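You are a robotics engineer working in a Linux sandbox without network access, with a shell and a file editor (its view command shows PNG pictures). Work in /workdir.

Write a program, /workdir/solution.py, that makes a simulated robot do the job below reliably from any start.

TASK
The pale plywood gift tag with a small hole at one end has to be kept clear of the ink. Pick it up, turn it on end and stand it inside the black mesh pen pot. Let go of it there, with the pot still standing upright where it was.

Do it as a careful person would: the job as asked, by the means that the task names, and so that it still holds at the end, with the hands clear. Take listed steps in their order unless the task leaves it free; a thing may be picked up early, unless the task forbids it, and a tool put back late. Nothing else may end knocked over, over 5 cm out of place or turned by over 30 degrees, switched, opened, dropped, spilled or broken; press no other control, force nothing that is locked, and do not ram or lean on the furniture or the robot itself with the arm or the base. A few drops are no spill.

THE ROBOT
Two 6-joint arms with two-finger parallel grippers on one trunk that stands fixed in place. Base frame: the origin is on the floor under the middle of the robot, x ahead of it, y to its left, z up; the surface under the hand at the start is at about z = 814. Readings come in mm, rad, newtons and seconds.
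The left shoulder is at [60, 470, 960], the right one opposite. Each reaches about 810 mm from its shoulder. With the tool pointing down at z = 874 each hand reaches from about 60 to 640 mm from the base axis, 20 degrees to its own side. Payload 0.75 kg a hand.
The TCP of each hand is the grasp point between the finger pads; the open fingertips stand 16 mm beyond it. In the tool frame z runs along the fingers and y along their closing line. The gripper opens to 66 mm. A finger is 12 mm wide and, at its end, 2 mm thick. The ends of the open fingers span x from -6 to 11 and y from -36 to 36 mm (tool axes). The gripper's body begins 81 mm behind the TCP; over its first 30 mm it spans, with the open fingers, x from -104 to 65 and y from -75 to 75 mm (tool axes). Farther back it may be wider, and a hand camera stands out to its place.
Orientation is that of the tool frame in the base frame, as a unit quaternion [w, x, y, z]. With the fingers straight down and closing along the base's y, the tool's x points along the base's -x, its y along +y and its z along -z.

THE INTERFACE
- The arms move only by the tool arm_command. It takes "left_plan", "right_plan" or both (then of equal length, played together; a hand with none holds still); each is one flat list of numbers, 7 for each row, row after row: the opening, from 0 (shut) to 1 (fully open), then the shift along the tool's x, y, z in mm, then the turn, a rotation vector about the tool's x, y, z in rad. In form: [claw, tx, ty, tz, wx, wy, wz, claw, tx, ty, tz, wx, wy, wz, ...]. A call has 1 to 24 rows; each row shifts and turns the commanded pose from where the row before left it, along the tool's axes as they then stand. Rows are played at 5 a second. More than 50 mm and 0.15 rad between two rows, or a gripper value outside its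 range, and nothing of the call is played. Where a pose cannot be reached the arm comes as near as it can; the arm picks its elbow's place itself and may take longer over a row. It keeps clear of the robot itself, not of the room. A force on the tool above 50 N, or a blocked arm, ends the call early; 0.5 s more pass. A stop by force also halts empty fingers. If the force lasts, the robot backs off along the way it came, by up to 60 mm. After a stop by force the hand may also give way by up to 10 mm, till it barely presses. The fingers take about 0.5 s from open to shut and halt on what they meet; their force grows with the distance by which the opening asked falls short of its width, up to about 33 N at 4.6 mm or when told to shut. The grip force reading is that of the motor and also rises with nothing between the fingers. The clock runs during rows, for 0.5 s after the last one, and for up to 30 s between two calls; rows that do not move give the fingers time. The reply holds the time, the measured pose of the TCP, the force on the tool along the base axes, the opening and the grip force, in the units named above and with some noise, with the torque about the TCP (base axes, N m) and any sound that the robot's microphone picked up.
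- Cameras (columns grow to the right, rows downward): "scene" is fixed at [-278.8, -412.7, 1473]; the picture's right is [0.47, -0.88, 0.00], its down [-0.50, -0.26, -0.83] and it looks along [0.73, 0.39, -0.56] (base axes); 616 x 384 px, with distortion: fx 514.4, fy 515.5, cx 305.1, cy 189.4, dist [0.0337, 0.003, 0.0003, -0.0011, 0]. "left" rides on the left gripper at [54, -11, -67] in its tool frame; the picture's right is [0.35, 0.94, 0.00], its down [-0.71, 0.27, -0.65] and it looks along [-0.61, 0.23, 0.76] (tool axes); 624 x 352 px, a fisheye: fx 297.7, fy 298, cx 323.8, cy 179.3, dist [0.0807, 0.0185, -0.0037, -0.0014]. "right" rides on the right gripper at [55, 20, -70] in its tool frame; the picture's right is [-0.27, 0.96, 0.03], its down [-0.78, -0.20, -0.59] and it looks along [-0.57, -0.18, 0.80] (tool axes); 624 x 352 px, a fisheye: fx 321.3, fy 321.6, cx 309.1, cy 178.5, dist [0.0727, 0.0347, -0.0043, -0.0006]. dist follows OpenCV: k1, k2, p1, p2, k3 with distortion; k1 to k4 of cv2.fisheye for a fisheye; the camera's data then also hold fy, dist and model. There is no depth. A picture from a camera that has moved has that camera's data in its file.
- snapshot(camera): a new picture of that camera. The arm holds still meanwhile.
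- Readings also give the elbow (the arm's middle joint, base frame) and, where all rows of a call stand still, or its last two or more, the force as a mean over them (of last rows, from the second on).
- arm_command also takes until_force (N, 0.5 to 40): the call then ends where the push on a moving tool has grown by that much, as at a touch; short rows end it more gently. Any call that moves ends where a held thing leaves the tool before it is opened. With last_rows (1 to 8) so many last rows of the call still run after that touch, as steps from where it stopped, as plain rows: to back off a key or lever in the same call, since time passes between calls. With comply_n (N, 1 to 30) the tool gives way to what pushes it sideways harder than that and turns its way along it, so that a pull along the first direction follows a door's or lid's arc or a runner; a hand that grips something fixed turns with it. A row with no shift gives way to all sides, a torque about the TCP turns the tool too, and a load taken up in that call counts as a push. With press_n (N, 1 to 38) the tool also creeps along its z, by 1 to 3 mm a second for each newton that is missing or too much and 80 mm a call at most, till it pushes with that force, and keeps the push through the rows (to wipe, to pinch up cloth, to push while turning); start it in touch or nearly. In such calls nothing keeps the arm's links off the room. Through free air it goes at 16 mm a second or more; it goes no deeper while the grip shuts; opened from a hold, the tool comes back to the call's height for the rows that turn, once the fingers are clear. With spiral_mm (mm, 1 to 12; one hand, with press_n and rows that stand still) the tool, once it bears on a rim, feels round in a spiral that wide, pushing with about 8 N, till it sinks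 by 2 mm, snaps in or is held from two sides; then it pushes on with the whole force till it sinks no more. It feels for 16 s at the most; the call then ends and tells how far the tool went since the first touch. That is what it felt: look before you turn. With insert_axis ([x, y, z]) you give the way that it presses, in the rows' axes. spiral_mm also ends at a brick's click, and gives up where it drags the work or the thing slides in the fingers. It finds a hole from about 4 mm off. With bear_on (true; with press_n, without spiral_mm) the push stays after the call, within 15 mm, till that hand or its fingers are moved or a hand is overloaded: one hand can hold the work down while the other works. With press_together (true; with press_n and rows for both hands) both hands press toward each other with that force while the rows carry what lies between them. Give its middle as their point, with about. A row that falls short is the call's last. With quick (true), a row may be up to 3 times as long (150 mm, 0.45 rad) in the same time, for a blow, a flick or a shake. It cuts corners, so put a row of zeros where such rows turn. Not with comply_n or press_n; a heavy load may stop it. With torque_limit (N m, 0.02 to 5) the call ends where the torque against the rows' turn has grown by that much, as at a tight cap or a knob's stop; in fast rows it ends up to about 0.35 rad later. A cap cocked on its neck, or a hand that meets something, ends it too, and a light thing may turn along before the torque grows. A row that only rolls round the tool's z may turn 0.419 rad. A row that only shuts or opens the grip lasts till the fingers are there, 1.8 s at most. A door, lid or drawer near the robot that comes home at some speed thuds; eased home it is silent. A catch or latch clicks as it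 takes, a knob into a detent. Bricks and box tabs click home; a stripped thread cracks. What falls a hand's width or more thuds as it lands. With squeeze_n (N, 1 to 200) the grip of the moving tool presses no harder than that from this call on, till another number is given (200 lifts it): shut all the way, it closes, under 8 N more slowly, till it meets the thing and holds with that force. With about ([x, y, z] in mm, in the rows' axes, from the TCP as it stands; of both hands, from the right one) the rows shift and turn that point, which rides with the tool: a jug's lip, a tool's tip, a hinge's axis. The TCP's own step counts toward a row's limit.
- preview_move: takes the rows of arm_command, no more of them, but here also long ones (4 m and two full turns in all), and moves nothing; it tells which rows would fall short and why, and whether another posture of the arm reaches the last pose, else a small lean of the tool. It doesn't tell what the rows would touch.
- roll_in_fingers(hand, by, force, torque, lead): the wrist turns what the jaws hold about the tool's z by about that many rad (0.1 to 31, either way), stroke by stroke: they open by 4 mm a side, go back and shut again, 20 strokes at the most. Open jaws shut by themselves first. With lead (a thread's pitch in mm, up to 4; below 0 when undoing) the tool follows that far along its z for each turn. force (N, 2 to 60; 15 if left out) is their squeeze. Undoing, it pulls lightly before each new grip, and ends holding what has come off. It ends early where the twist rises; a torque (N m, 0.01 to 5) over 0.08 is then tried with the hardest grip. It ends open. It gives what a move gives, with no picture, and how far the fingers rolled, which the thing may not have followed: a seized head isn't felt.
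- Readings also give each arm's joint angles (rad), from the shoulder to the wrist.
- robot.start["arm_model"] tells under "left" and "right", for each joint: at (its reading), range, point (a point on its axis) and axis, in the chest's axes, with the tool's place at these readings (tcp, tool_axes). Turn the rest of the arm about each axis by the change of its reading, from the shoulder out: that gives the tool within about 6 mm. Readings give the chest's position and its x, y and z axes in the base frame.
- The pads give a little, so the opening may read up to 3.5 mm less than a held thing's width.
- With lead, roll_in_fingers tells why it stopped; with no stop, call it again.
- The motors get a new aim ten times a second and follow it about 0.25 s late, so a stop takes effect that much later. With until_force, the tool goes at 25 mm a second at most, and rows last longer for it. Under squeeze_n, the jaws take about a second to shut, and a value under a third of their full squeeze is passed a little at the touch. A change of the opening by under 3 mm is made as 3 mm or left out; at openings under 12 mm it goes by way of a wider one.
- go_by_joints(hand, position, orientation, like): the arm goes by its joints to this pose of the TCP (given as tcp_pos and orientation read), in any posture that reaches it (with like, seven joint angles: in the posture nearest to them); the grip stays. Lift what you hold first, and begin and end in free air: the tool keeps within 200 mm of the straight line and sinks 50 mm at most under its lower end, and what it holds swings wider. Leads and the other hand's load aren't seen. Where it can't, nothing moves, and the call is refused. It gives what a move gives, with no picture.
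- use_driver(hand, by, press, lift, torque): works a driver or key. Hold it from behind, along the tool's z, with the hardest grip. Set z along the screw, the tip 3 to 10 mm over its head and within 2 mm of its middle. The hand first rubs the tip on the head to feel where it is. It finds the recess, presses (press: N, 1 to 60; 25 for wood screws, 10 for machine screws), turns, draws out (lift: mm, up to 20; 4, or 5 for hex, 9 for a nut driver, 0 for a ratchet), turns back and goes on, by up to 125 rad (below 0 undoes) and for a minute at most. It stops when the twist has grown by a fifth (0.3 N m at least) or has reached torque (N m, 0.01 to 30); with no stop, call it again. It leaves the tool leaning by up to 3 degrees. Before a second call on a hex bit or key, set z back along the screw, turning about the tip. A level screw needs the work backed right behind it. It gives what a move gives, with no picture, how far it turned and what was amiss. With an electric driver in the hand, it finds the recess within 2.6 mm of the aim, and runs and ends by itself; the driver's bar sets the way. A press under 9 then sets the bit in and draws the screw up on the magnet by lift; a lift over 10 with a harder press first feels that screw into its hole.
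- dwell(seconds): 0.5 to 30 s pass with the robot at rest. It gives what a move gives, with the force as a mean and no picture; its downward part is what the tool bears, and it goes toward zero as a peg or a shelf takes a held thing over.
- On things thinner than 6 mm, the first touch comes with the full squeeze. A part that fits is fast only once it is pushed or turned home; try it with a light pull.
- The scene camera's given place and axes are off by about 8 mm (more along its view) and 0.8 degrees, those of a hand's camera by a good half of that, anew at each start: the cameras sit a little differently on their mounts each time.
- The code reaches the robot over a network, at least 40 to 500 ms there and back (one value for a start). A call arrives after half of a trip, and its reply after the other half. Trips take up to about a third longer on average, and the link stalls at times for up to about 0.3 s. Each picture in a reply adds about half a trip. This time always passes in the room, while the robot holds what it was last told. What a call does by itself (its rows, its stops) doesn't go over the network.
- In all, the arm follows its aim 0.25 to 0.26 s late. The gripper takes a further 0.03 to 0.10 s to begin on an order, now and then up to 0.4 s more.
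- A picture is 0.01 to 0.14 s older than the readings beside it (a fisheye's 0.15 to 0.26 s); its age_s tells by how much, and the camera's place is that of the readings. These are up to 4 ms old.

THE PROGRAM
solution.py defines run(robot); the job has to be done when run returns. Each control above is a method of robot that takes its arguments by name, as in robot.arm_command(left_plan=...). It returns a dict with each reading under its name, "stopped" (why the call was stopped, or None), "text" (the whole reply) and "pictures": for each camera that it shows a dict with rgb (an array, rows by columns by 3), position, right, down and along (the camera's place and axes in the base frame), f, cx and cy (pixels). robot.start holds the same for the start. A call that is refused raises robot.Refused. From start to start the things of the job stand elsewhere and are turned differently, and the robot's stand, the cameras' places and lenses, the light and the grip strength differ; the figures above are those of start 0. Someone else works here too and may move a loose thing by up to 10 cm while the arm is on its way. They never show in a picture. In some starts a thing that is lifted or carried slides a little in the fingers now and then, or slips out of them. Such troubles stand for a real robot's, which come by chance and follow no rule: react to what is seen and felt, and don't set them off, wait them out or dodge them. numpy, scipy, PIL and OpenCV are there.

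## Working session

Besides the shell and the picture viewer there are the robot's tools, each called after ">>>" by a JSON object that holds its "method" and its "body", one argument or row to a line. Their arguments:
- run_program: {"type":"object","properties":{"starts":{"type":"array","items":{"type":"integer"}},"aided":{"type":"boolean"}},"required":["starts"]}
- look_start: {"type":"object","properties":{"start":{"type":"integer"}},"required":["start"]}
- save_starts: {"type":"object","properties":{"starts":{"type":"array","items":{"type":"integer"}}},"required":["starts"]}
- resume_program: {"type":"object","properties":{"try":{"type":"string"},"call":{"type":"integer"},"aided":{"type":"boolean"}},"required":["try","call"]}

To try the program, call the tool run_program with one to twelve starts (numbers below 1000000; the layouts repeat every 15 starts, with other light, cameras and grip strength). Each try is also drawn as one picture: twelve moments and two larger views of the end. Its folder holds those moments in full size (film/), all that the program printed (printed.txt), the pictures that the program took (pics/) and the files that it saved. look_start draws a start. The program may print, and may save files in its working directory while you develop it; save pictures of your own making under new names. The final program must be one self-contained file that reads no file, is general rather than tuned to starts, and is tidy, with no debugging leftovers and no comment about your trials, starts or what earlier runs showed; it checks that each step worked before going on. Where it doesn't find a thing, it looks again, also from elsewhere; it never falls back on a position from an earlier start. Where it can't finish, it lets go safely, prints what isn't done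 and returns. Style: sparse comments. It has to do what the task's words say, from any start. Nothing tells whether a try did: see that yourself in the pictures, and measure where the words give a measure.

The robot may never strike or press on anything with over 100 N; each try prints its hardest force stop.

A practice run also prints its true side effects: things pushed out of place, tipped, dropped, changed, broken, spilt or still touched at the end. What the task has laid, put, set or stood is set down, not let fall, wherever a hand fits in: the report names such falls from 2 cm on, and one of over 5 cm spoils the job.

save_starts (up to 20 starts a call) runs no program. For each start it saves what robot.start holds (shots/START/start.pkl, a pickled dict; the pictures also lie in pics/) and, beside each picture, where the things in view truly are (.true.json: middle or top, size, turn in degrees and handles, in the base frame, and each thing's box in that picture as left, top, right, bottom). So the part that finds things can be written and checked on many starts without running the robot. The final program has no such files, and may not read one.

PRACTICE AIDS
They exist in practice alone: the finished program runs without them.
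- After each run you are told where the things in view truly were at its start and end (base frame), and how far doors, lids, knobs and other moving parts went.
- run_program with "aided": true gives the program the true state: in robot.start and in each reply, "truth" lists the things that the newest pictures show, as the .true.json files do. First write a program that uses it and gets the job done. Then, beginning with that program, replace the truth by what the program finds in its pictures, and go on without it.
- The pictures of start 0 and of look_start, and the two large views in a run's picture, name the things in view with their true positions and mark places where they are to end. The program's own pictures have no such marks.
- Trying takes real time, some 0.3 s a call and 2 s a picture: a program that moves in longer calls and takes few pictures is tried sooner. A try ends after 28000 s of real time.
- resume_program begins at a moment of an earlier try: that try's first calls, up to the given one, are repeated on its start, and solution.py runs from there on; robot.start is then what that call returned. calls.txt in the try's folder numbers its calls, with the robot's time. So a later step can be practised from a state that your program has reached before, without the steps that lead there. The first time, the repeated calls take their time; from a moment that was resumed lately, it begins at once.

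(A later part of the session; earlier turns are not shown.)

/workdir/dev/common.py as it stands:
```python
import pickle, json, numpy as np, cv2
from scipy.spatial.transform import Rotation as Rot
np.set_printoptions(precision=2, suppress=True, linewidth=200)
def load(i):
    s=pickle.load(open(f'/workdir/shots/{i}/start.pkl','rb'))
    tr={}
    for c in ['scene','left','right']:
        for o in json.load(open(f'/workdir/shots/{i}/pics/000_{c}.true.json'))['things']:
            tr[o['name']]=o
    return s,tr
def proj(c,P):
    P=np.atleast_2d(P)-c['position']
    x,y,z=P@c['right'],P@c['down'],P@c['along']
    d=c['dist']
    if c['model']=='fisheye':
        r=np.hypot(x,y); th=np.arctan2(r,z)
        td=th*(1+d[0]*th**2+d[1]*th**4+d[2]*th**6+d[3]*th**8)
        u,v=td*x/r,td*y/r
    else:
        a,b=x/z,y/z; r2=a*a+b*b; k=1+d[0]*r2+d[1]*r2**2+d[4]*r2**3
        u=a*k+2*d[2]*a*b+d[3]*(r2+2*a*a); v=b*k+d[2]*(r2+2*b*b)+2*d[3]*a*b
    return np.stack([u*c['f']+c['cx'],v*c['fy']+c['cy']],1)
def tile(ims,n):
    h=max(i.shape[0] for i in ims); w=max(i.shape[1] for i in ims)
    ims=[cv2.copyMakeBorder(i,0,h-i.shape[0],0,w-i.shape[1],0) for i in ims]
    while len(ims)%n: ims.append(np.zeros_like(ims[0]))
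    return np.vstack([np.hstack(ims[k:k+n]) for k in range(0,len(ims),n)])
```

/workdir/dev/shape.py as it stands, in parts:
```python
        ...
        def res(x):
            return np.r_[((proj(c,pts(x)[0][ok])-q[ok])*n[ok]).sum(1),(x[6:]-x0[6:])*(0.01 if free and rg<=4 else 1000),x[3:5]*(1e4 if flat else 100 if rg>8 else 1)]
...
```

```bash
mkdir -p /workdir/parts && cd /workdir/parts && cat > a_base.py <<'EOF'
"""Stand the plywood gift tag on end in the mesh pen pot.

One hand lifts the tag by its long edges and turns it upright. The other takes it by
its faces from above, lowers it to the pot's floor and lets go.
"""
import cv2
import numpy as np
from scipy.ndimage import map_coordinates
from scipy.optimize import least_squares
from scipy.spatial.transform import Rotation

UP = np.array([0.0, 0.0, 1.0])
FULL_GAP = 66.0
TIP = np.array([4.1, 0.0, 16.0])  # middle of the fingertips, tool frame


def turn(vector):
    return Rotation.from_rotvec(vector).as_matrix()


def turn_vector(matrix):
    return Rotation.from_matrix(matrix).as_rotvec()


def unit(v):
    v = np.asarray(v, float)
    return v / np.maximum(np.linalg.norm(v, axis=-1, keepdims=True), 1e-12)


def frame(position=(0, 0, 0), axes=np.eye(3)):
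    pose = np.eye(4)
    pose[:3, :3], pose[:3, 3] = axes, position
    return pose


def axes_from(x, z):
    z = unit(z)
    y = unit(np.cross(z, x))
    return np.stack([np.cross(y, z), y, z], 1)


def apply(pose, points):
    return np.asarray(points, float) @ pose[:3, :3].T + pose[:3, 3]


def nudged(pose, step):
    return frame(pose[:3, 3] + step[:3], turn(step[3:6]) @ pose[:3, :3])


def shifted(pose, shift):
    return frame(pose[:3, 3] + shift, pose[:3, :3])


def difference(a, b):
    return np.r_[a[:3, 3] - b[:3, 3], turn_vector(a[:3, :3] @ b[:3, :3].T)]


def heading(angle):
    return np.array([np.cos(angle), np.sin(angle), 0.0])


inverse = np.linalg.inv
norm = np.linalg.norm


EOF
cat > b_view.py <<'EOF'
class View:
    """A picture with its lens and its camera's pose."""

    def __init__(self, picture, pose=None):
        self.picture = picture
        self.rgb = picture["rgb"]
        self.focal = np.array([picture["f"], picture.get("fy", picture["f"])])
        self.centre = np.array([picture["cx"], picture["cy"]])
        self.dist = np.r_[picture.get("dist", []), np.zeros(5)]
        self.fisheye = picture.get("model") == "fisheye"
        if pose is None:
            pose = frame(picture["position"], axes_from(picture["right"], picture["along"]))
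        self.pose = pose

    def at(self, pose):
        return View(self.picture, pose)

    def project(self, points):
        local = (np.asarray(points, float) - self.pose[:3, 3]) @ self.pose[:3, :3]
        flat, depth, k = local[..., :2], local[..., 2:], self.dist
        if self.fisheye:
            r = np.maximum(norm(flat, axis=-1, keepdims=True), 1e-9)
            t = np.minimum(np.arctan2(r, depth), 1.6)
            flat = flat / r * t * (1 + k[0] * t**2 + k[1] * t**4 + k[2] * t**6 + k[3] * t**8)
        else:
            flat = flat / np.maximum(depth, 1.0)
            r2 = np.minimum((flat**2).sum(-1, keepdims=True), 2.0)
            skew = k[[3, 2]]
            flat = flat * (1 + k[0] * r2 + k[1] * r2**2 + k[4] * r2**3 + 2 * (flat @ skew)[..., None]) + r2 * skew
        return flat * self.focal + self.centre

    def rays(self, pixels):
        pixels = np.asarray(pixels, float).reshape(-1, 1, 2)
        lens = np.array([[self.focal[0], 0, self.centre[0]], [0, self.focal[1], self.centre[1]], [0, 0, 1]])
        if self.fisheye:
            flat = cv2.fisheye.undistortPoints(pixels, lens, self.dist[:4])
        else:
            flat = cv2.undistortPoints(pixels, lens, self.dist[:5])
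        return unit(np.c_[flat[:, 0], np.ones(len(flat))]) @ self.pose[:3, :3].T

    def on_level(self, pixels, z):
        rays, eye = self.rays(pixels), self.pose[:3, 3]
        return eye + rays * ((z - eye[2]) / np.minimum(rays[:, 2:], -1e-3))

    def shows(self, pixels, margin=3):
        size = np.array(self.rgb.shape[1::-1])
        return ((pixels > margin) & (pixels < size - 1 - margin)).all(-1)

    def edge_normals(self, points, tangents):
        """Pixels of outline points, and the picture's normals to the outline there."""
        pixels = self.project(points)
        along = unit(self.project(points + 0.1 * tangents) - pixels)
        return pixels, along[..., ::-1] * [1, -1]


def smooth(image, sigma=0.7):
    return cv2.GaussianBlur(image.astype(np.float32), (0, 0), sigma)


def sample(image, pixels):
    return map_coordinates(image, [pixels[..., 1], pixels[..., 0]], order=1, mode="nearest")


def peaks(response, offsets):
    """Place and height of the peak in each row."""
    best = response.argmax(1)
    height = response.max(1)
    near = np.abs(offsets - offsets[best][:, None]) <= 1.5
    weight = np.maximum(response - 0.6 * height[:, None], 0) * near + 1e-9 * near
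    return (weight * offsets).sum(1) / weight.sum(1), height


def find_steps(image, pixels, normals, reach):
    """The strongest rise in brightness along each normal."""
    offsets = np.arange(-reach - 1, reach + 1.01, 0.25)
    profile = sample(image, pixels[:, None] + offsets[:, None] * normals[:, None])
    offset, rise = peaks(profile[:, 8:] - profile[:, :-8], offsets[4:-4])
    return pixels + offset[:, None] * normals, rise


def grid(*spans):
    return np.stack(np.meshgrid(*spans, indexing="ij"), -1).reshape(-1, len(spans))


def span(half, step):
    return np.linspace(-half, half, 2 * int(round(half / step)) + 1)


EOF
cat > c_fingers.py <<'EOF'
# Outline of one open finger as its hand camera sees it, tool frame.
FINGER = np.array([[15.13, 47.83, -14], [9.02, 35.15, 15.91], [9.02, 33, 15.91], [-0.73, 33, 16], [-17.13, 37.46, -30]])


def calibrate_mount(view):
    """Camera pose in the tool frame, from the outline of the open fingers; None if they aren't made out."""
    points, tangents = [], []
    for side in (-1, 1):
        corners = FINGER * [1, side, 1]
        for i, share in ((0, np.linspace(0, 0.92, 14)), (2, np.linspace(0.2, 0.8, 10)), (3, np.linspace(0.06, 1, 16))):
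            edge = corners[i + 1] - corners[i]
            points += list(corners[i] + share[:, None] * edge)
            tangents += [-side * unit(edge)] * len(share)
    points, tangents = np.array(points), np.array(tangents)
    grey = smooth(view.rgb.mean(2))
    light = np.log(grey + 10)
    normals = view.edge_normals(points, tangents)[1]
    shifts = grid(*[span(16.5, 1.5)] * 3)
    pixels = view.project(points - shifts[:, None])
    score = np.clip(sample(light, pixels + 4 * normals) - sample(light, pixels - 4 * normals), -0.2, 0.5).mean(1)
    best, most = None, 0.4 * len(points)
    for _ in range(4):
        step = np.r_[shifts[score.argmax()], 0, 0, 0]
        score[norm(shifts - step[:3], axis=1) < 3.5] = -1
        for reach in (6, 4, 3):
            pixels, normals = view.at(nudged(view.pose, step)).edge_normals(points, tangents)
            found, rise = find_steps(grey, pixels, normals, reach)
            ok = rise > 15

            def misfit(x):
                gaps = ((view.at(nudged(view.pose, x)).project(points) - found) * normals).sum(1)
                return np.r_[gaps[ok] / 0.5, x[:3] / 5, x[3:] / 0.004]

            fit = least_squares(misfit, step, loss="soft_l1", x_scale="jac")
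            step = fit.x
        agree = (np.abs(fit.fun[:-6]) < 1).sum()
        if agree > most:
            best, most = nudged(view.pose, step), agree
    return best


def finger_mask(view, gap):
    """The pixels that the hand's own fingers cover; the view is in the tool frame."""
    mask = np.zeros(view.rgb.shape[:2], np.uint8)
    corners = np.vstack([[[21, 62, -42]], FINGER, [[-27, 40, -58], [18, 42, -62], [24, 62, -62]]])
    corners = corners - [0, (FULL_GAP - gap) / 2, 0]
    rim = np.concatenate([np.linspace(a, b, 8) for a, b in zip(corners, np.roll(corners, -1, 0))])
    for side in (-1, 1):
        cv2.fillPoly(mask, [np.round(view.project(rim * [1, side, 1])).astype(np.int32)], 1)
    return cv2.dilate(mask, np.ones((7, 7), np.uint8))


EOF
cat > f_arm.py <<'EOF'
JOINTS = [0, 1, 3, 4, 5, 6]


class Arm:
    """Kinematics and state of one arm."""

    def __init__(self, name, start):
        model = start["arm_model"][name]
        chest = frame(start["chest position"], np.array(start["chest axes"]).T)
        self.name = name
        self.zero = np.array(model["at"])[JOINTS]
        self.limits = np.array(model["range"])[JOINTS]
        self.points = apply(chest, np.array(model["point"])[JOINTS])
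        self.axes = unit(np.array(model["axis"])[JOINTS] @ chest[:3, :3].T)
        self.home = chest @ frame(model["tcp"], axes_from(model["tool_axes"][0], model["tool_axes"][2]))
        self.read(start)
        self.command = self.pose
        self.opening = 1.0
        # How far each joint's command has to lead it to move it down (row 0) or up (row 1).
        self.lead = np.zeros((2, 6))
        self.mount = None

    def read(self, reply):
        w, x, y, z = reply[self.name + "_orientation"]
        self.pose = frame(reply[self.name + "_tcp_pos"], Rotation.from_quat([x, y, z, w]).as_matrix())
        self.q = np.array(reply[self.name + "_joint angles"])[JOINTS]
        self.gap = reply[self.name + "_finger_gap"]
        self.force = np.array(reply[self.name + "_force"])

    def chain(self, q):
        """Tool pose and Jacobian at joint angles q."""
        pose, points, axes = np.eye(4), [], []
        for point, axis, rotation in zip(self.points, self.axes, turn(self.axes * (q - self.zero)[:, None])):
            points.append(apply(pose, point))
            axes.append(pose[:3, :3] @ axis)
            pose = pose @ frame(point - rotation @ point, rotation)
        pose = pose @ self.home
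        return pose, np.c_[np.cross(axes, pose[:3, 3] - points), axes].T

    def solve(self, pose, seed=None):
        """Joint angles for a pose, and the miss that is left (mm)."""
        q = (self.q if seed is None else seed).copy()
        weight = np.array([1, 1, 1, 200, 200, 200.0])
        for _ in range(60):
            reached, jacobian = self.chain(q)
            miss = difference(pose, reached) * weight
            if norm(miss) < 0.02:
                break
            jacobian = jacobian * weight[:, None]
            step = np.linalg.solve(jacobian.T @ jacobian + (4 + norm(miss)) * np.eye(6), jacobian.T @ miss)
            q = np.clip(q + step * min(1, 0.4 / np.abs(step).max()), *self.limits.T)
        return q, norm(miss)

    def aim_for(self, q):
        """The command that brings the joints to q against their friction."""
        held = self.solve(self.command)[0] - self.q
        way = q - self.q
        lead = np.where(way > 0, np.maximum(self.lead[1], held), np.minimum(self.lead[0], held))
        return q + np.where(np.abs(way) > 0.0012, lead, held)

    def learn(self, before):
        held = self.solve(self.command)[0] - self.q
        for j in np.flatnonzero(np.abs(self.q - before) > 0.001):
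            self.lead[int(self.q[j] > before[j]), j] = held[j]


EOF
cat > x_exp2.py <<'EOF'
import pickle, time
np.set_printoptions(precision=2, suppress=True, linewidth=200)
LOG=[]; MOV=[]
def run(robot):
    st={'r':robot.start}
    tag=[t for t in robot.start['truth'] if 'tag' in t['name']][0]
    pot=[t for t in robot.start['truth'] if 'pot' in t['name']][0]
    arms={h:Arm(h,robot.start) for h in ('left','right')}
    print(robot.preview_move(left_plan=[1,0,0,0,0,0,0])['text'])
    print(robot.preview_move(left_plan=[1,-900,0,0,0,0,0])['text'])
    def goq(a,q):
        q0=a.solve(a.command)[0]
        n=max(1,int(np.ceil(np.abs(q-q0).sum()/0.13)),int(np.ceil(np.abs(q-q0)[:3].sum()/0.06)))
        rows=[]
        for k in range(1,n+1):
            T=a.chain(q0+(q-q0)*k/n)[0]; D=inverse(a.command)@T; a.command=T
            rows.append([1.0,*D[:3,3],*turn_vector(D[:3,:3])])
        rows.append([1.0,0,0,0,0,0,0])
        for k in range(0,len(rows),24):
            r=robot.arm_command(**{a.name+'_plan':[float(x) for row in rows[k:k+24] for x in row]})
            if r['stopped']: print(r['stopped']); a.read(r); a.command=a.pose; break
        b=a.q; a.read(r); st['r']=r
        MOV.append((a.name,b,q,a.q,difference(a.pose,a.chain(a.q)[0]),r[a.name+'_force'],r[a.name+'_ft_torque'],a.chain(a.q)[1]))
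    def snap(c,label):
        r=robot.snapshot(camera=c); LOG.append((label,c,r,st['r'])); return r
    try:
        c=np.array(tag['centre']); pc=np.array(pot['centre'])
        rng=np.random.default_rng(1)
        for h in ('left','right'):
            goq(arms[h],np.array([0,0.0,1.3,0,1.8,0]))
        for h in ('left','right'):
            a=arms[h]
            mount=inverse(arms[h].home)@View(robot.start['pictures'][h]).pose
            d=c-a.points[1]; az=np.arctan2(d[1],d[0])
            for yaw,tx,ty,dist in [(0,0,0,230),(0,0,0,300),(.8,0,0,230),(1.6,0,0,230),(2.4,0,0,230),(-.8,0,0,230),(-1.6,0,0,230),(-2.4,0,0,230),(0,.4,0,260),(0,-.4,0,260),(0,0,-.3,260),(0,0,.2,300),(2.8,0,.5,250),(2.8,0,.9,290),(2.8,0.3,1.2,330)]:
                R=turn(np.cross(heading(az),UP)*ty)@turn(heading(az)*tx)@axes_from(-heading(az+yaw),-UP)
                v=apply(mount,unit([0,-.25,1])*dist)
                T=frame(c-R@v,R)
                q,miss=a.solve(T,np.array([abs(az),.6,1,0,1.5,0]))
                if miss>1 or T[2,3]-c[2]<125: print('skip',h,yaw,tx,ty,miss,T[2,3]-c[2]); continue
                goq(a,q); snap(h,f'{yaw},{tx},{ty}')
                if yaw==0 and tx==0 or ty>1:
                    goq(a,q-.06); goq(a,q); snap(h,'+'); goq(a,q+np.array([.02,0,.03,.03,.03,.03])); goq(a,q-np.array([0,.05,0,0,0,0])); snap(h,'-')
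            goq(a,np.array([0,0.0,1.3,0,1.8,0]))
    finally:
        pickle.dump(LOG,open('log.pkl','wb')); pickle.dump(MOV,open('mov.pkl','wb'))
EOF
cat a_base.py b_view.py c_fingers.py f_arm.py x_exp2.py > ../solution.py; cd ../dev; cat > t_mount.py <<'EOF'
from common import *
import sys,time; sys.path.insert(0,'/workdir')
from solution import *
X=[]; out=[]; t0=time.time()
for i in range(100):
    s,_=load(i)
    for h in ('left','right'):
        a=Arm(h,s); v=View(s['pictures'][h]); v=v.at(inverse(a.pose)@v.pose)
        m=calibrate_mount(v)
        if m is None: print('fail',i,h); continue
        X.append(difference(m,v.pose)*[1,1,1,57.3,57.3,57.3])
        if i<3:
            k=finger_mask(v.at(m),66); im=v.rgb[:,:,::-1].copy(); im[:,:,1][k>0]=160; out.append(cv2.resize(im,None,fx=.5,fy=.5))
X=np.array(X); print(X.std(0),abs(X).max(0),(time.time()-t0)/200, difference(a.pose,a.chain(a.q)[0]))
cv2.imwrite('/workdir/pics/v1.png',tile(out,3))
EOF
OMP_NUM_THREADS=1 python3 t_mount.py
```

```text
fail 53 left
[3.67 2.86 4.45 0.27 0.25 0.39] [13.53 10.43 10.83  1.11  0.77  2.72] 0.2308013617992401 [ 0.07  0.27  0.06  0.   -0.   -0.  ]
```

View /workdir/pics/v1.png

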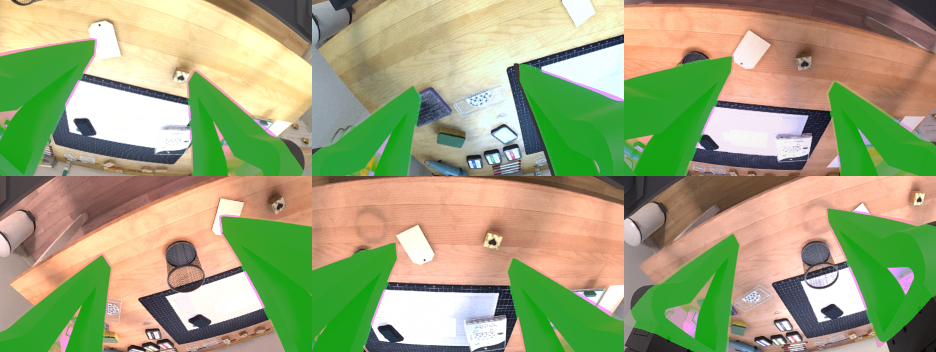

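>>> {"method": "run_program", "body": {
  "starts": [5,10,1],
  "aided": true
}}

```text
start 5: the program ran to its end; ended at 144 s after 70 calls; force stops 0; side effects: none; picture: runs/007_start5/film.png
truly, at the start (base frame, mm): plywood gift tag middle [428.0, 41.0, 726.0], turned 156.0 degrees; pen pot middle [434.0, -177.0, 771.0], turned -48.0 degrees; long acrylic block middle [546.0, -297.0, 736.0], turned -59.0 degrees; poppy field cling stamp middle [546.0, -297.0, 726.0], turned 121.0 degrees; stamp cleaner spray trigger middle [464.0, -574.0, 896.0], turned to -0.0 degrees (shut 0.0, open 20.0); wooden heart stamp middle [509.0, 198.0, 735.0], turned -59.0 degrees; stamp scrub pad middle [587.0, -473.0, 732.0], turned -63.0 degrees
truly, at the end (base frame, mm): plywood gift tag middle [428.0, 41.0, 726.0], turned 156.0 degrees; pen pot middle [434.0, -177.0, 771.0], turned -48.0 degrees; stamp cleaner spray trigger middle [464.0, -574.0, 896.0], turned to -0.0 degrees (shut 0.0, open 20.0); stamp cleaner spray middle [486.0, -593.0, 831.0], turned -41.0 degrees; stamp scrub pad middle [587.0, -473.0, 732.0], turned -63.0 degrees; long acrylic block middle [546.0, -297.0, 736.0], turned -59.0 degrees
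truly, parts that move: stamp cleaner spray trigger turns from 0 (shut) to 20 (open) degrees: -0 at the start, -0 to -0 on the way, -0 at the end; poppy stamp case lid turns from 0 (shut) to 184 (open) degrees: -0 at the start, -0 to -0 on the way, -0 at the end
every row is in reach
left hand would fall short: row 1 (row 1: the arm is stretched; short by 798.0 mm and 0.0 rad; no clear posture reaches the last pose from here)
skip left 2.4 0 0 18.067689472833823 141.79794448446705
skip left 0 0 -0.3 35.42916118608218 175.87670630169487
skip left 2.8 0.3 1.2 271.5268995075542 162.4729022484496
skip right 0 0 0 32.79556293427853 148.06231702937612
skip right 0 0 0 18.166183763861145 214.64815917234228
skip right 0.8 0 0 30.18702144976997 148.06231702937612
skip right 1.6 0 0 25.972730053562646 148.06231702937612
skip right 2.4 0 0 32.70181823945668 148.06231702937612
skip right -0.8 0 0 41.362802397126956 148.06231702937612
skip right -1.6 0 0 48.829380978334996 148.06231702937612
skip right -2.4 0 0 55.26020897040098 148.06231702937612
skip right 0 0.4 0 31.765781919961864 169.73036190167988
skip right 0 -0.4 0 44.25650276764354 155.58673527954613
skip right 0 0 -0.3 109.30944104594545 175.5101399349395
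skip right 2.8 0 0.9 74.70918816561111 144.9125971242686
skip right 2.8 0.3 1.2 290.8512990100431 108.83501023569522

start 10: the program ran to its end; ended at 199 s after 99 calls; force stops 0; side effects: none; picture: runs/007_start10/film.png
truly, at the start (base frame, mm): plywood gift tag middle [350.0, -20.0, 734.0], turned -150.0 degrees; pen pot middle [298.0, -135.0, 780.0], turned -46.0 degrees; wooden heart stamp middle [389.0, 127.0, 743.0], turned -150.0 degrees; grid paper middle [690.0, -4.0, 735.0], its own corners [[577.0, 219.0, 735.0], [533.0, -198.0, 735.0], [803.0, -227.0, 735.0], [848.0, 190.0, 735.0]], 100% lying open; white card strip middle [706.0, -8.0, 737.0], its own corners [[687.0, 63.0, 738.0], [669.0, -72.0, 737.0], [725.0, -79.0, 737.0], [742.0, 56.0, 738.0]], 100% lying open
truly, at the end (base frame, mm): plywood gift tag middle [350.0, -20.0, 734.0], turned -150.0 degrees; pen pot middle [298.0, -135.0, 780.0], turned -46.0 degrees; stamp cleaner spray trigger middle [513.0, -691.0, 907.0], turned to -0.0 degrees (shut 0.0, open 20.0); stamp cleaner spray middle [543.0, -688.0, 842.0], turned 5.0 degrees; stamp scrub pad middle [488.0, -553.0, 740.0], turned -110.0 degrees; long acrylic block middle [544.0, -384.0, 744.0], turned -101.0 degrees; poppy field cling stamp middle [544.0, -384.0, 734.0], turned 79.0 degrees
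truly, parts that move: poppy stamp case lid turns from 0 (shut) to 184 (open) degrees: -0 at the start, -0 to -0 on the way, -0 at the end; stamp cleaner spray trigger turns from 0 (shut) to 20 (open) degrees: -0 at the start, -0 to -0 on the way, -0 at the end
every row is in reach
left hand would fall short: row 1 (row 1: the arm is stretched; short by 871.0 mm and 0.0 rad; no clear posture reaches the last pose from here)
skip left 2.4 0 0 3.7851802525089475 141.2187741136163
skip left 0 0 -0.3 44.29542178697849 173.9977478285448
skip left 2.8 0 0.9 26.75456788989451 165.99058292655502
skip left 2.8 0.3 1.2 290.3911023449818 146.7685784533869
skip right 0 0 -0.3 14.659724107175057 175.1466685503001
skip right 2.8 0 0.9 95.19846894271492 157.41007298148475
skip right 2.8 0.3 1.2 353.7385681755765 128.34285187411547

start 1: the program ran to its end; ended at 225 s after 106 calls; force stops 0; side effects: none; picture: runs/007_start1/film.png
truly, at the start (base frame, mm): plywood gift tag middle [400.0, 29.0, 787.0], turned -22.0 degrees; pen pot middle [471.0, -103.0, 835.0], turned 29.0 degrees; wooden heart stamp middle [386.0, 162.0, 796.0], turned -64.0 degrees
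truly, at the end (base frame, mm): plywood gift tag middle [400.0, 29.0, 787.0], turned -22.0 degrees; pen pot middle [471.0, -103.0, 835.0], turned 29.0 degrees; long acrylic block middle [650.0, -405.0, 797.0], turned -32.0 degrees; stamp cleaner spray trigger middle [718.0, -716.0, 970.0], turned to -0.0 degrees (shut 0.0, open 20.0); poppy field cling stamp middle [650.0, -405.0, 786.0], turned 148.0 degrees
truly, parts that move: plate of the stamping platform turns from 0 (shut) to 108 (open) degrees: -0.2 at the start, -0.2 to -0.2 on the way, -0.2 at the end; stamp cleaner spray trigger turns from 0 (shut) to 20 (open) degrees: -0 at the start, -0 to -0 on the way, -0 at the end; poppy stamp case lid turns from 0 (shut) to 184 (open) degrees: -0 at the start, -0 to -0 on the way, -0 at the end
every row is in reach
left hand would fall short: row 1 (row 1: the arm is stretched; short by 792.0 mm and 0.0 rad; no clear posture reaches the last pose from here)
skip left 2.4 0 0 2.7594480144319653 144.92892147557586
skip left 0 0 -0.3 51.14561797104498 175.69453653156552
skip left 2.8 0.3 1.2 319.9724059347067 141.09702021648025
skip right 1.6 0 0 11.225558444753695 148.31742490588192
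skip right 2.4 0 0 40.365275938877566 148.31742490588192
skip right -0.8 0 0 56.001525191826005 148.31742490588192
skip right -1.6 0 0 41.002314277438344 148.31742490588192
skip right -2.4 0 0 60.02099138656727 148.31742490588192
skip right 0 0 -0.3 86.044096884754 182.60897524905738
```

```bash
cd /workdir/parts && cat > d_tag.py <<'EOF'
# The tag at scale 1: x runs toward the hole, z stands out of the face that is seen.
TAG_LENGTH, TAG_WIDTH, TAG_THICKNESS = 90.0, 60.0, 4.0
TAG_CORNERS = np.array([[-45, -30, 0], [33, -30, 0], [45, -16, 0], [45, 16, 0], [33, 30, 0], [-45, 30, 0.0]])
TAG_HOLE = np.array([38.0, 0.0, 0.0])


def tag_outline():
    points, tangents, sides = [], [], []
    for side, (a, b) in enumerate(zip(TAG_CORNERS, np.roll(TAG_CORNERS, -1, 0))):
        along, count = unit(b - a), int(norm(b - a) / 3)
        points += list(np.linspace(a + 2.5 * along, b - 2.5 * along, count))
        tangents += [along] * count
        sides += [side] * count
    return np.array(points), np.array(tangents), np.array(sides)


TAG_POINTS, TAG_TANGENTS, TAG_SIDES = tag_outline()


EOF
cd ../dev; cat > an2.py <<'EOF'
from common import *
import sys,time; sys.path.insert(0,'/workdir')
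from solution import *
from shape import fit
import matplotlib; matplotlib.use('Agg'); import matplotlib.pyplot as plt
fig,ax=plt.subplots(2,6,figsize=(18,6))
for st,col in ((5,'r'),(10,'g'),(1,'b')):
    s,tr=load(st); d=f'/workdir/runs/007_start{st}/'
    M=pickle.load(open(d+'mov.pkl','rb'))
    for h,b,qc,q,df,F,Tq,J in M:
        a=Arm(h,s); T=a.chain(q)[0]; w=apply(T,[0,0,-200])-a.points[1]; r=np.hypot(*w[:2])
        for j in range(6):
            if abs(q[j]-b[j])>.003: ax[int(h=='right'),j].plot(r,np.degrees(qc[j]-q[j]),col+('+' if q[j]>b[j] else '.'))
    L=pickle.load(open(d+'log.pkl','rb')); t=tr['plywood gift tag']
    R=Rot.from_euler('z',t['yaw'],degrees=True).as_matrix(); p0=np.array(t['centre'])+[0,0,2]; sc=(t['size'][0]+t['size'][1])/150
    for h in ('left','right'):
        a=Arm(h,s); v=View(s['pictures'][h]); mount=calibrate_mount(v.at(inverse(a.pose)@v.pose)); E=[];Js=[]
        for lab,c,r,rd in L:
            if c!=h: continue
            a.read(rd); C=a.pose@mount; cam=dict(r['pictures'][c],position=C[:3,3],right=C[:3,0],down=C[:3,1],along=C[:3,2])
            try: p,Rm,_,e,n=fit(cam,p0,R,sc,np.array([90,12,14,38,2.5]),ranges=(30,20,12,8,4,3,3))
            except Exception: continue
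            if e>.2 or n<85: continue
            true=frame(p0,R)@inverse(frame(p,Rm))@a.pose; dd=difference(true,a.pose)
            E.append(dd); Js.append(a.chain(a.q)[1])
            if st==10: print(h,lab.ljust(12),a.q,dd[:3],np.degrees(dd[3:]))
        W=np.array([1,1,1,200,200,200.]); A=np.vstack([J*W[:,None] for J in Js]); y=np.concatenate([e*W for e in E])
        o=np.linalg.solve(A.T@A+np.eye(6)*400,A.T@y); res=(y-A@o).reshape(-1,6)
        print(st,h,len(E),'offsets',np.degrees(o),'mean',np.mean(E,0)*[1,1,1,57,57,57],'sd',np.std(E,0)*[1,1,1,57,57,57],'res',res.std(0)/W*[1,1,1,57,57,57])
plt.tight_layout(); plt.savefig('/workdir/pics/v1.png',dpi=90)
EOF
OMP_NUM_THREADS=1 python3 an2.py 2>&1 | tail -60
```

```text
Traceback (most recent call last):
  File "/workdir/dev/an2.py", line 5, in <module>
    import matplotlib; matplotlib.use('Agg'); import matplotlib.pyplot as plt
    ^^^^^^^^^^^^^^^^^
ModuleNotFoundError: No module named 'matplotlib'
```

View /workdir/pics/v1.png

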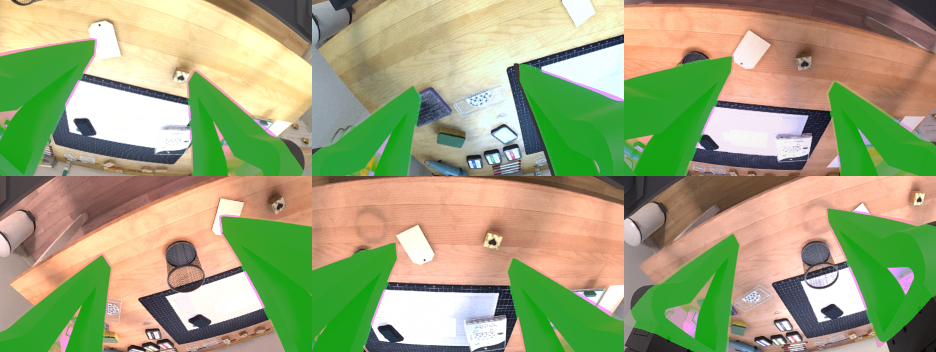

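```bash
cd /workdir/dev; python3 - <<'EOF'
s=open('an2.py').read()
s=s.replace("import matplotlib; matplotlib.use('Agg'); import matplotlib.pyplot as plt\nfig,ax=plt.subplots(2,6,figsize=(18,6))\n","").replace("plt.tight_layout(); plt.savefig('/workdir/pics/v1.png',dpi=90)\n","")
s=s.replace("    for h,b,qc","    D={}\n    for h,b,qc").replace("ax[int(h=='right'),j].plot(r,np.degrees(qc[j]-q[j]),col+('+' if q[j]>b[j] else '.'))","""D.setdefault((h,j,bool(q[j]>b[j])),[]).append((r,np.degrees(qc[j]-q[j])))
    for h in ('left','right'):
        o=''
        for j in range(6):
            o+=f' |j{j}'
            for sg in (False,True):
                v=np.array(D[h,j,sg]); k=np.polyfit(v[:,0]-550,v[:,1],1); o+=f' {k[1]:.2f}'+(f'({k[0]*100:.2f})' if j==1 else '')+f'~{np.std(np.polyval(k,v[:,0]-550)-v[:,1]):.2f}'
        print(st,h,o)""")
open('an2.py','w').write(s)
EOF
OMP_NUM_THREADS=1 python3 an2.py 2>&1 | tail -60
```

```text
5 left  |j0 -0.24~0.28 0.21~0.08 |j1 -2.00(-0.36)~0.15 0.47(-0.32)~0.20 |j2 0.05~0.26 0.42~0.38 |j3 -0.14~0.20 -0.56~0.97 |j4 -0.36~0.16 0.11~0.29 |j5 0.14~0.85 0.34~0.21
5 right  |j0 -0.36~0.06 3.56~0.11 |j1 -2.12(-0.46)~0.18 11.65(30.14)~0.00 |j2 -0.12~0.33 0.53~0.00 |j3 0.40~0.16 0.95~0.20 |j4 -0.60~0.24 -0.29~0.31 |j5 -0.56~0.26 0.11~0.02
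5 left 18 offsets [ 0.66  0.53 -0.6  -2.3   0.61  2.55] mean [ 0.97  0.08 -1.64  1.6  -1.17  1.19] sd [1.7  2.18 1.29 0.73 0.5  0.59] res [0.81 0.98 0.7  0.17 0.2  0.06]
5 right 4 offsets [ 0.64 -0.4   0.64 -0.72 -1.85  1.07] mean [-1.26  5.24  1.74  1.11 -1.24 -0.2 ] sd [0.86 0.39 0.4  0.08 0.19 0.17] res [0.62 0.29 0.61 0.1  0.12 0.07]
10 left  |j0 -0.35~0.39 0.06~0.09 |j1 -1.08(-0.06)~0.22 1.32(-0.12)~0.27 |j2 -1.11~0.50 -0.85~0.20 |j3 0.04~0.23 0.59~0.44 |j4 0.23~0.30 0.88~0.27 |j5 -0.19~0.36 0.19~0.16
10 right  |j0 -0.23~0.25 0.15~0.14 |j1 -2.21(-0.53)~0.24 0.13(-0.24)~0.24 |j2 0.04~0.28 0.66~0.29 |j3 0.22~0.24 0.34~0.30 |j4 -0.50~0.21 -0.22~0.22 |j5 -0.38~0.21 0.10~0.32
left 0,0,0        [ 1.05  0.72  1.07 -0.    1.34  0.01] [-0.6  -6.02 -0.65] [ 0.47 -3.43  0.15]
left +            [ 1.05  0.71  1.08 -0.01  1.33  0.01] [-0.98 -6.37 -0.51] [ 0.44 -3.47  0.24]
left -            [1.05 0.71 1.06 0.   1.35 0.02] [-0.74 -5.68 -0.46] [ 0.38 -3.41  0.23]
left 0,0,0        [ 1.06  0.6   1.13 -0.    1.43  0.03] [ 0.39 -6.03 -0.42] [ 0.55 -3.26  0.39]
left +            [ 1.07  0.55  1.13 -0.01  1.43  0.03] [-1.55 -5.51 -0.54] [ 0.26 -3.73  0.57]
left -            [1.07 0.54 1.16 0.   1.43 0.04] [ 0.64 -5.13 -0.52] [ 0.22 -3.19  0.44]
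left 0.8,0,0      [ 1.09  0.79  0.94 -0.    1.4   0.85] [-0.55 -6.34 -0.48] [ 0.5  -3.58  0.36]
left 1.6,0,0      [ 1.09  0.95  0.64 -0.    1.54  1.65] [-0.9  -5.78 -0.64] [ 0.55 -3.66  0.9 ]
left -0.8,0,0     [ 1.01  0.77  1.05 -0.    1.34 -0.83] [-0.72 -5.36 -0.66] [ 0.42 -3.14  0.09]
left -1.6,0,0     [ 0.98  0.83  0.88 -0.    1.42 -1.65] [-0.68 -4.94 -1.03] [ 0.37 -2.9   0.5 ]
left -2.4,0,0     [ 0.99  1.    0.54 -0.    1.59 -2.44] [-1.49 -4.25 -0.24] [ 0.34 -3.23  0.96]
left 0,0.4,0      [ 1.32  0.81  0.99 -0.39  1.49  0.34] [-1.47 -8.63  3.16] [-1.12 -3.54 -0.55]
left 0,-0.4,0     [ 0.79  0.78  1.03  0.39  1.48 -0.31] [-1.43 -3.66 -4.92] [ 2.17 -2.77  0.52]
left 0,0,0.2      [ 1.07  0.34  1.61 -0.01  1.01  0.04] [-1.29 -6.54  0.59] [ 0.31 -2.91 -0.21]
left +            [ 1.07  0.3   1.61 -0.02  1.01  0.04] [-0.96 -6.6   1.04] [ 0.31 -2.82 -0.2 ]
left -            [ 1.07  0.29  1.63 -0.    1.01  0.03] [-0.34 -6.    0.91] [ 0.15 -2.77 -0.24]
left 2.8,0,0.5    [ 1.04  0.37  1.68 -0.    0.56  2.8 ] [-6.76 -7.03  0.8 ] [ 0.37 -2.58 -0.7 ]
10 left 17 offsets [ 1.54  0.1  -0.07 -3.22 -1.27  2.43] mean [-1.14 -5.87 -0.27  0.39 -3.18  0.2 ] sd [1.53 1.08 1.53 0.57 0.34 0.45] res [0.68 0.73 0.33 0.23 0.23 0.07]
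right 0,0,0        [ 1.02  0.59  1.3  -0.    1.25  0.03] [ 5.04 -8.32 -2.03] [-2.75  0.11  1.24]
right +            [ 1.02  0.6   1.28 -0.01  1.25  0.03] [ 4.79 -8.85 -2.49] [-2.44 -0.11  1.31]
right -            [ 1.02  0.59  1.3  -0.    1.25  0.03] [ 4.83 -7.72 -2.5 ] [-2.62 -0.17  1.27]
right 0,0,0        [1.04 0.48 1.33 0.   1.35 0.04] [ 4.25 -8.7  -3.06] [-2.61 -0.35  1.11]
right +            [ 1.04  0.44  1.32 -0.01  1.36  0.05] [ 5.23 -9.82 -3.03] [-2.39 -0.16  0.95]
right -            [ 1.05  0.44  1.33 -0.    1.37  0.06] [ 5.28 -9.22 -2.78] [-2.56 -0.12  1.08]
right 0.8,0,0      [ 0.97  0.6   1.29 -0.    1.25 -0.82] [ 3.69 -6.89 -1.45] [-2.98 -0.    1.23]
right 1.6,0,0      [ 0.94  0.68  1.16 -0.    1.31 -1.66] [ 2.77 -6.4  -1.04] [-3.14 -0.12  1.19]
right 2.4,0,0      [ 0.94  0.8   0.94  0.    1.4  -2.45] [ 3.46 -6.6  -1.74] [-3.19  0.28  1.14]
right -0.8,0,0     [ 1.06  0.71  1.16 -0.    1.31  0.85] [ 4.82 -8.51 -1.38] [-2.68 -0.15  1.24]
right -1.6,0,0     [ 1.06  0.79  0.97 -0.    1.39  1.65] [ 5.42 -8.36 -1.5 ] [-2.83 -0.05  1.08]
right -2.4,0,0     [1.02 0.88 0.79 0.   1.48 2.41] [ 4.26 -7.62 -1.6 ] [-3.1   0.01  0.85]
right 0,0.4,0      [ 0.74  0.65  1.25  0.39  1.39 -0.35] [ 0.81 -5.92 -1.85] [-2.55  0.55  1.85]
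right 0,-0.4,0     [ 1.31  0.66  1.21 -0.39  1.41  0.41] [ 8.37 -7.98  2.35] [-2.53 -0.85  0.56]
right 0,0,0.2      [ 1.06  0.25  1.76 -0.02  0.96  0.07] [ 4.93 -7.56 -3.83] [-2.97 -0.13  1.35]
right +            [ 1.05  0.21  1.76 -0.02  0.96  0.06] [ 5.12 -8.61 -4.73] [-2.66 -0.07  1.33]
right -            [ 1.06  0.18  1.78 -0.02  0.97  0.07] [ 4.9  -7.87 -4.36] [-2.8  -0.06  1.37]
right 2.8,0,0.5    [ 0.93  0.28  1.87  0.07  0.5  -2.91] [ 0.62 -5.2  -5.77] [-2.93  0.02  1.7 ]
10 right 18 offsets [-0.31  0.73 -0.84 -1.58  2.37 -1.06] mean [ 4.37 -7.79 -2.38 -2.75 -0.08  1.21] sd [1.69 1.16 1.7  0.24 0.27 0.28] res [0.67 1.52 1.18 0.27 0.14 0.09]
1 left  |j0 -0.21~0.26 0.08~0.10 |j1 -2.04(-0.45)~0.21 0.52(-0.11)~0.28 |j2 -0.12~0.26 0.43~0.36 |j3 -0.14~0.19 -1.60~2.48 |j4 -0.26~0.16 0.01~0.25 |j5 0.65~2.28 0.26~0.13
1 right  |j0 0.01~0.32 0.11~0.08 |j1 -2.13(-0.41)~0.22 0.16(-0.19)~0.37 |j2 0.34~0.53 0.55~0.31 |j3 -0.26~0.17 -0.13~0.40 |j4 -0.73~0.23 -0.14~0.35 |j5 0.02~0.34 0.27~0.37
1 left 18 offsets [ 1.26  0.19 -0.14 -3.38 -0.24  1.15] mean [ 0.34 -1.72 -0.87  1.9  -2.64 -0.46] sd [1.75 0.78 1.22 0.38 0.52 0.58] res [0.97 0.81 0.55 0.13 0.27 0.11]
1 right 17 offsets [ 1.22 -0.19  0.49 -1.81 -1.71 -1.53] mean [-6.08  6.97 -0.45 -0.1  -2.41  2.74] sd [5.77 0.7  1.72 0.59 0.46 0.6 ] res [0.73 1.31 0.9  0.22 0.24 0.2 ]
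```

```bash
cd /workdir/dev; cat > carve.py <<'EOF'
from common import *
import sys; sys.path.insert(0,'/workdir')
from solution import *
xs,ys,zs=np.arange(-160,101,4.),np.arange(-100,101,4.),np.arange(-240,31,4.)
G=grid(xs,ys,zs); vote=np.zeros(len(G)); n=np.zeros(len(G))
for i in range(100):
    s,_=load(i); v=View(s['pictures']['scene']); g=v.rgb.max(2).astype(np.float32); b=(g>115).astype(np.float32)
    for h in ('left','right'):
        u=v.project(apply(Arm(h,s).pose,G)); ok=v.shows(u); vote+=ok*sample(b,u); n+=ok
f=(vote/np.maximum(n,1)); f[n<15]=1; f=f.reshape(len(xs),len(ys),len(zs))
out=[]
for ax,a,b in ((1,xs,zs),(0,ys,zs),(2,xs,ys)):
    im=cv2.cvtColor(cv2.resize(np.clip(f.min(ax).T*900,0,255).astype(np.uint8),None,fx=6,fy=6),cv2.COLOR_GRAY2BGR)
    for t in range(-200,101,50):
        c=(0,0,255) if t==0 else (0,160,0)
        x=int((t-a[0])*1.5+3); cv2.line(im,(x,0),(x,999),c); y=int((t-b[0])*1.5+3); cv2.line(im,(0,y),(999,y),c)
    out.append(im)
# platform corners from hand-read pixels
for obs in ([(1,(716-616,163)),(2,(1469-1232,108)),(5,(1420-1232,492-384)),(6,(3,956-768)),(8,(1349-1232,850-768)),(10,(675-616,188)),(13,(818-616,492-384)),(14,(1376-1232,505-384)),(16,(781-616,876-768))],):
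    A=0;B=0
    for i,u in obs:
        v=View(load(i)[0]['pictures']['scene']); d=v.rays([u])[0]; M=np.eye(3)-np.outer(d,d); A=A+M; B=B+M@v.pose[:3,3]
    print(np.linalg.solve(A,B))
for i,c,u,K in ((11,'right',(368,110),3),(12,'scene',(320,322),3.4)):
    im=load(i)[0]['pictures'][c]['rgb'][:,:,::-1]; im=cv2.resize(im,None,fx=K,fy=K,interpolation=cv2.INTER_CUBIC); out.append(cv2.getRectSubPix(im,(380,400),(u[0]*K,u[1]*K)))
cv2.imwrite('/workdir/pics/v1.png',tile(out,5))
EOF
OMP_NUM_THREADS=1 python3 carve.py
```

```text
[ 171.83 -602.14  836.24]
```

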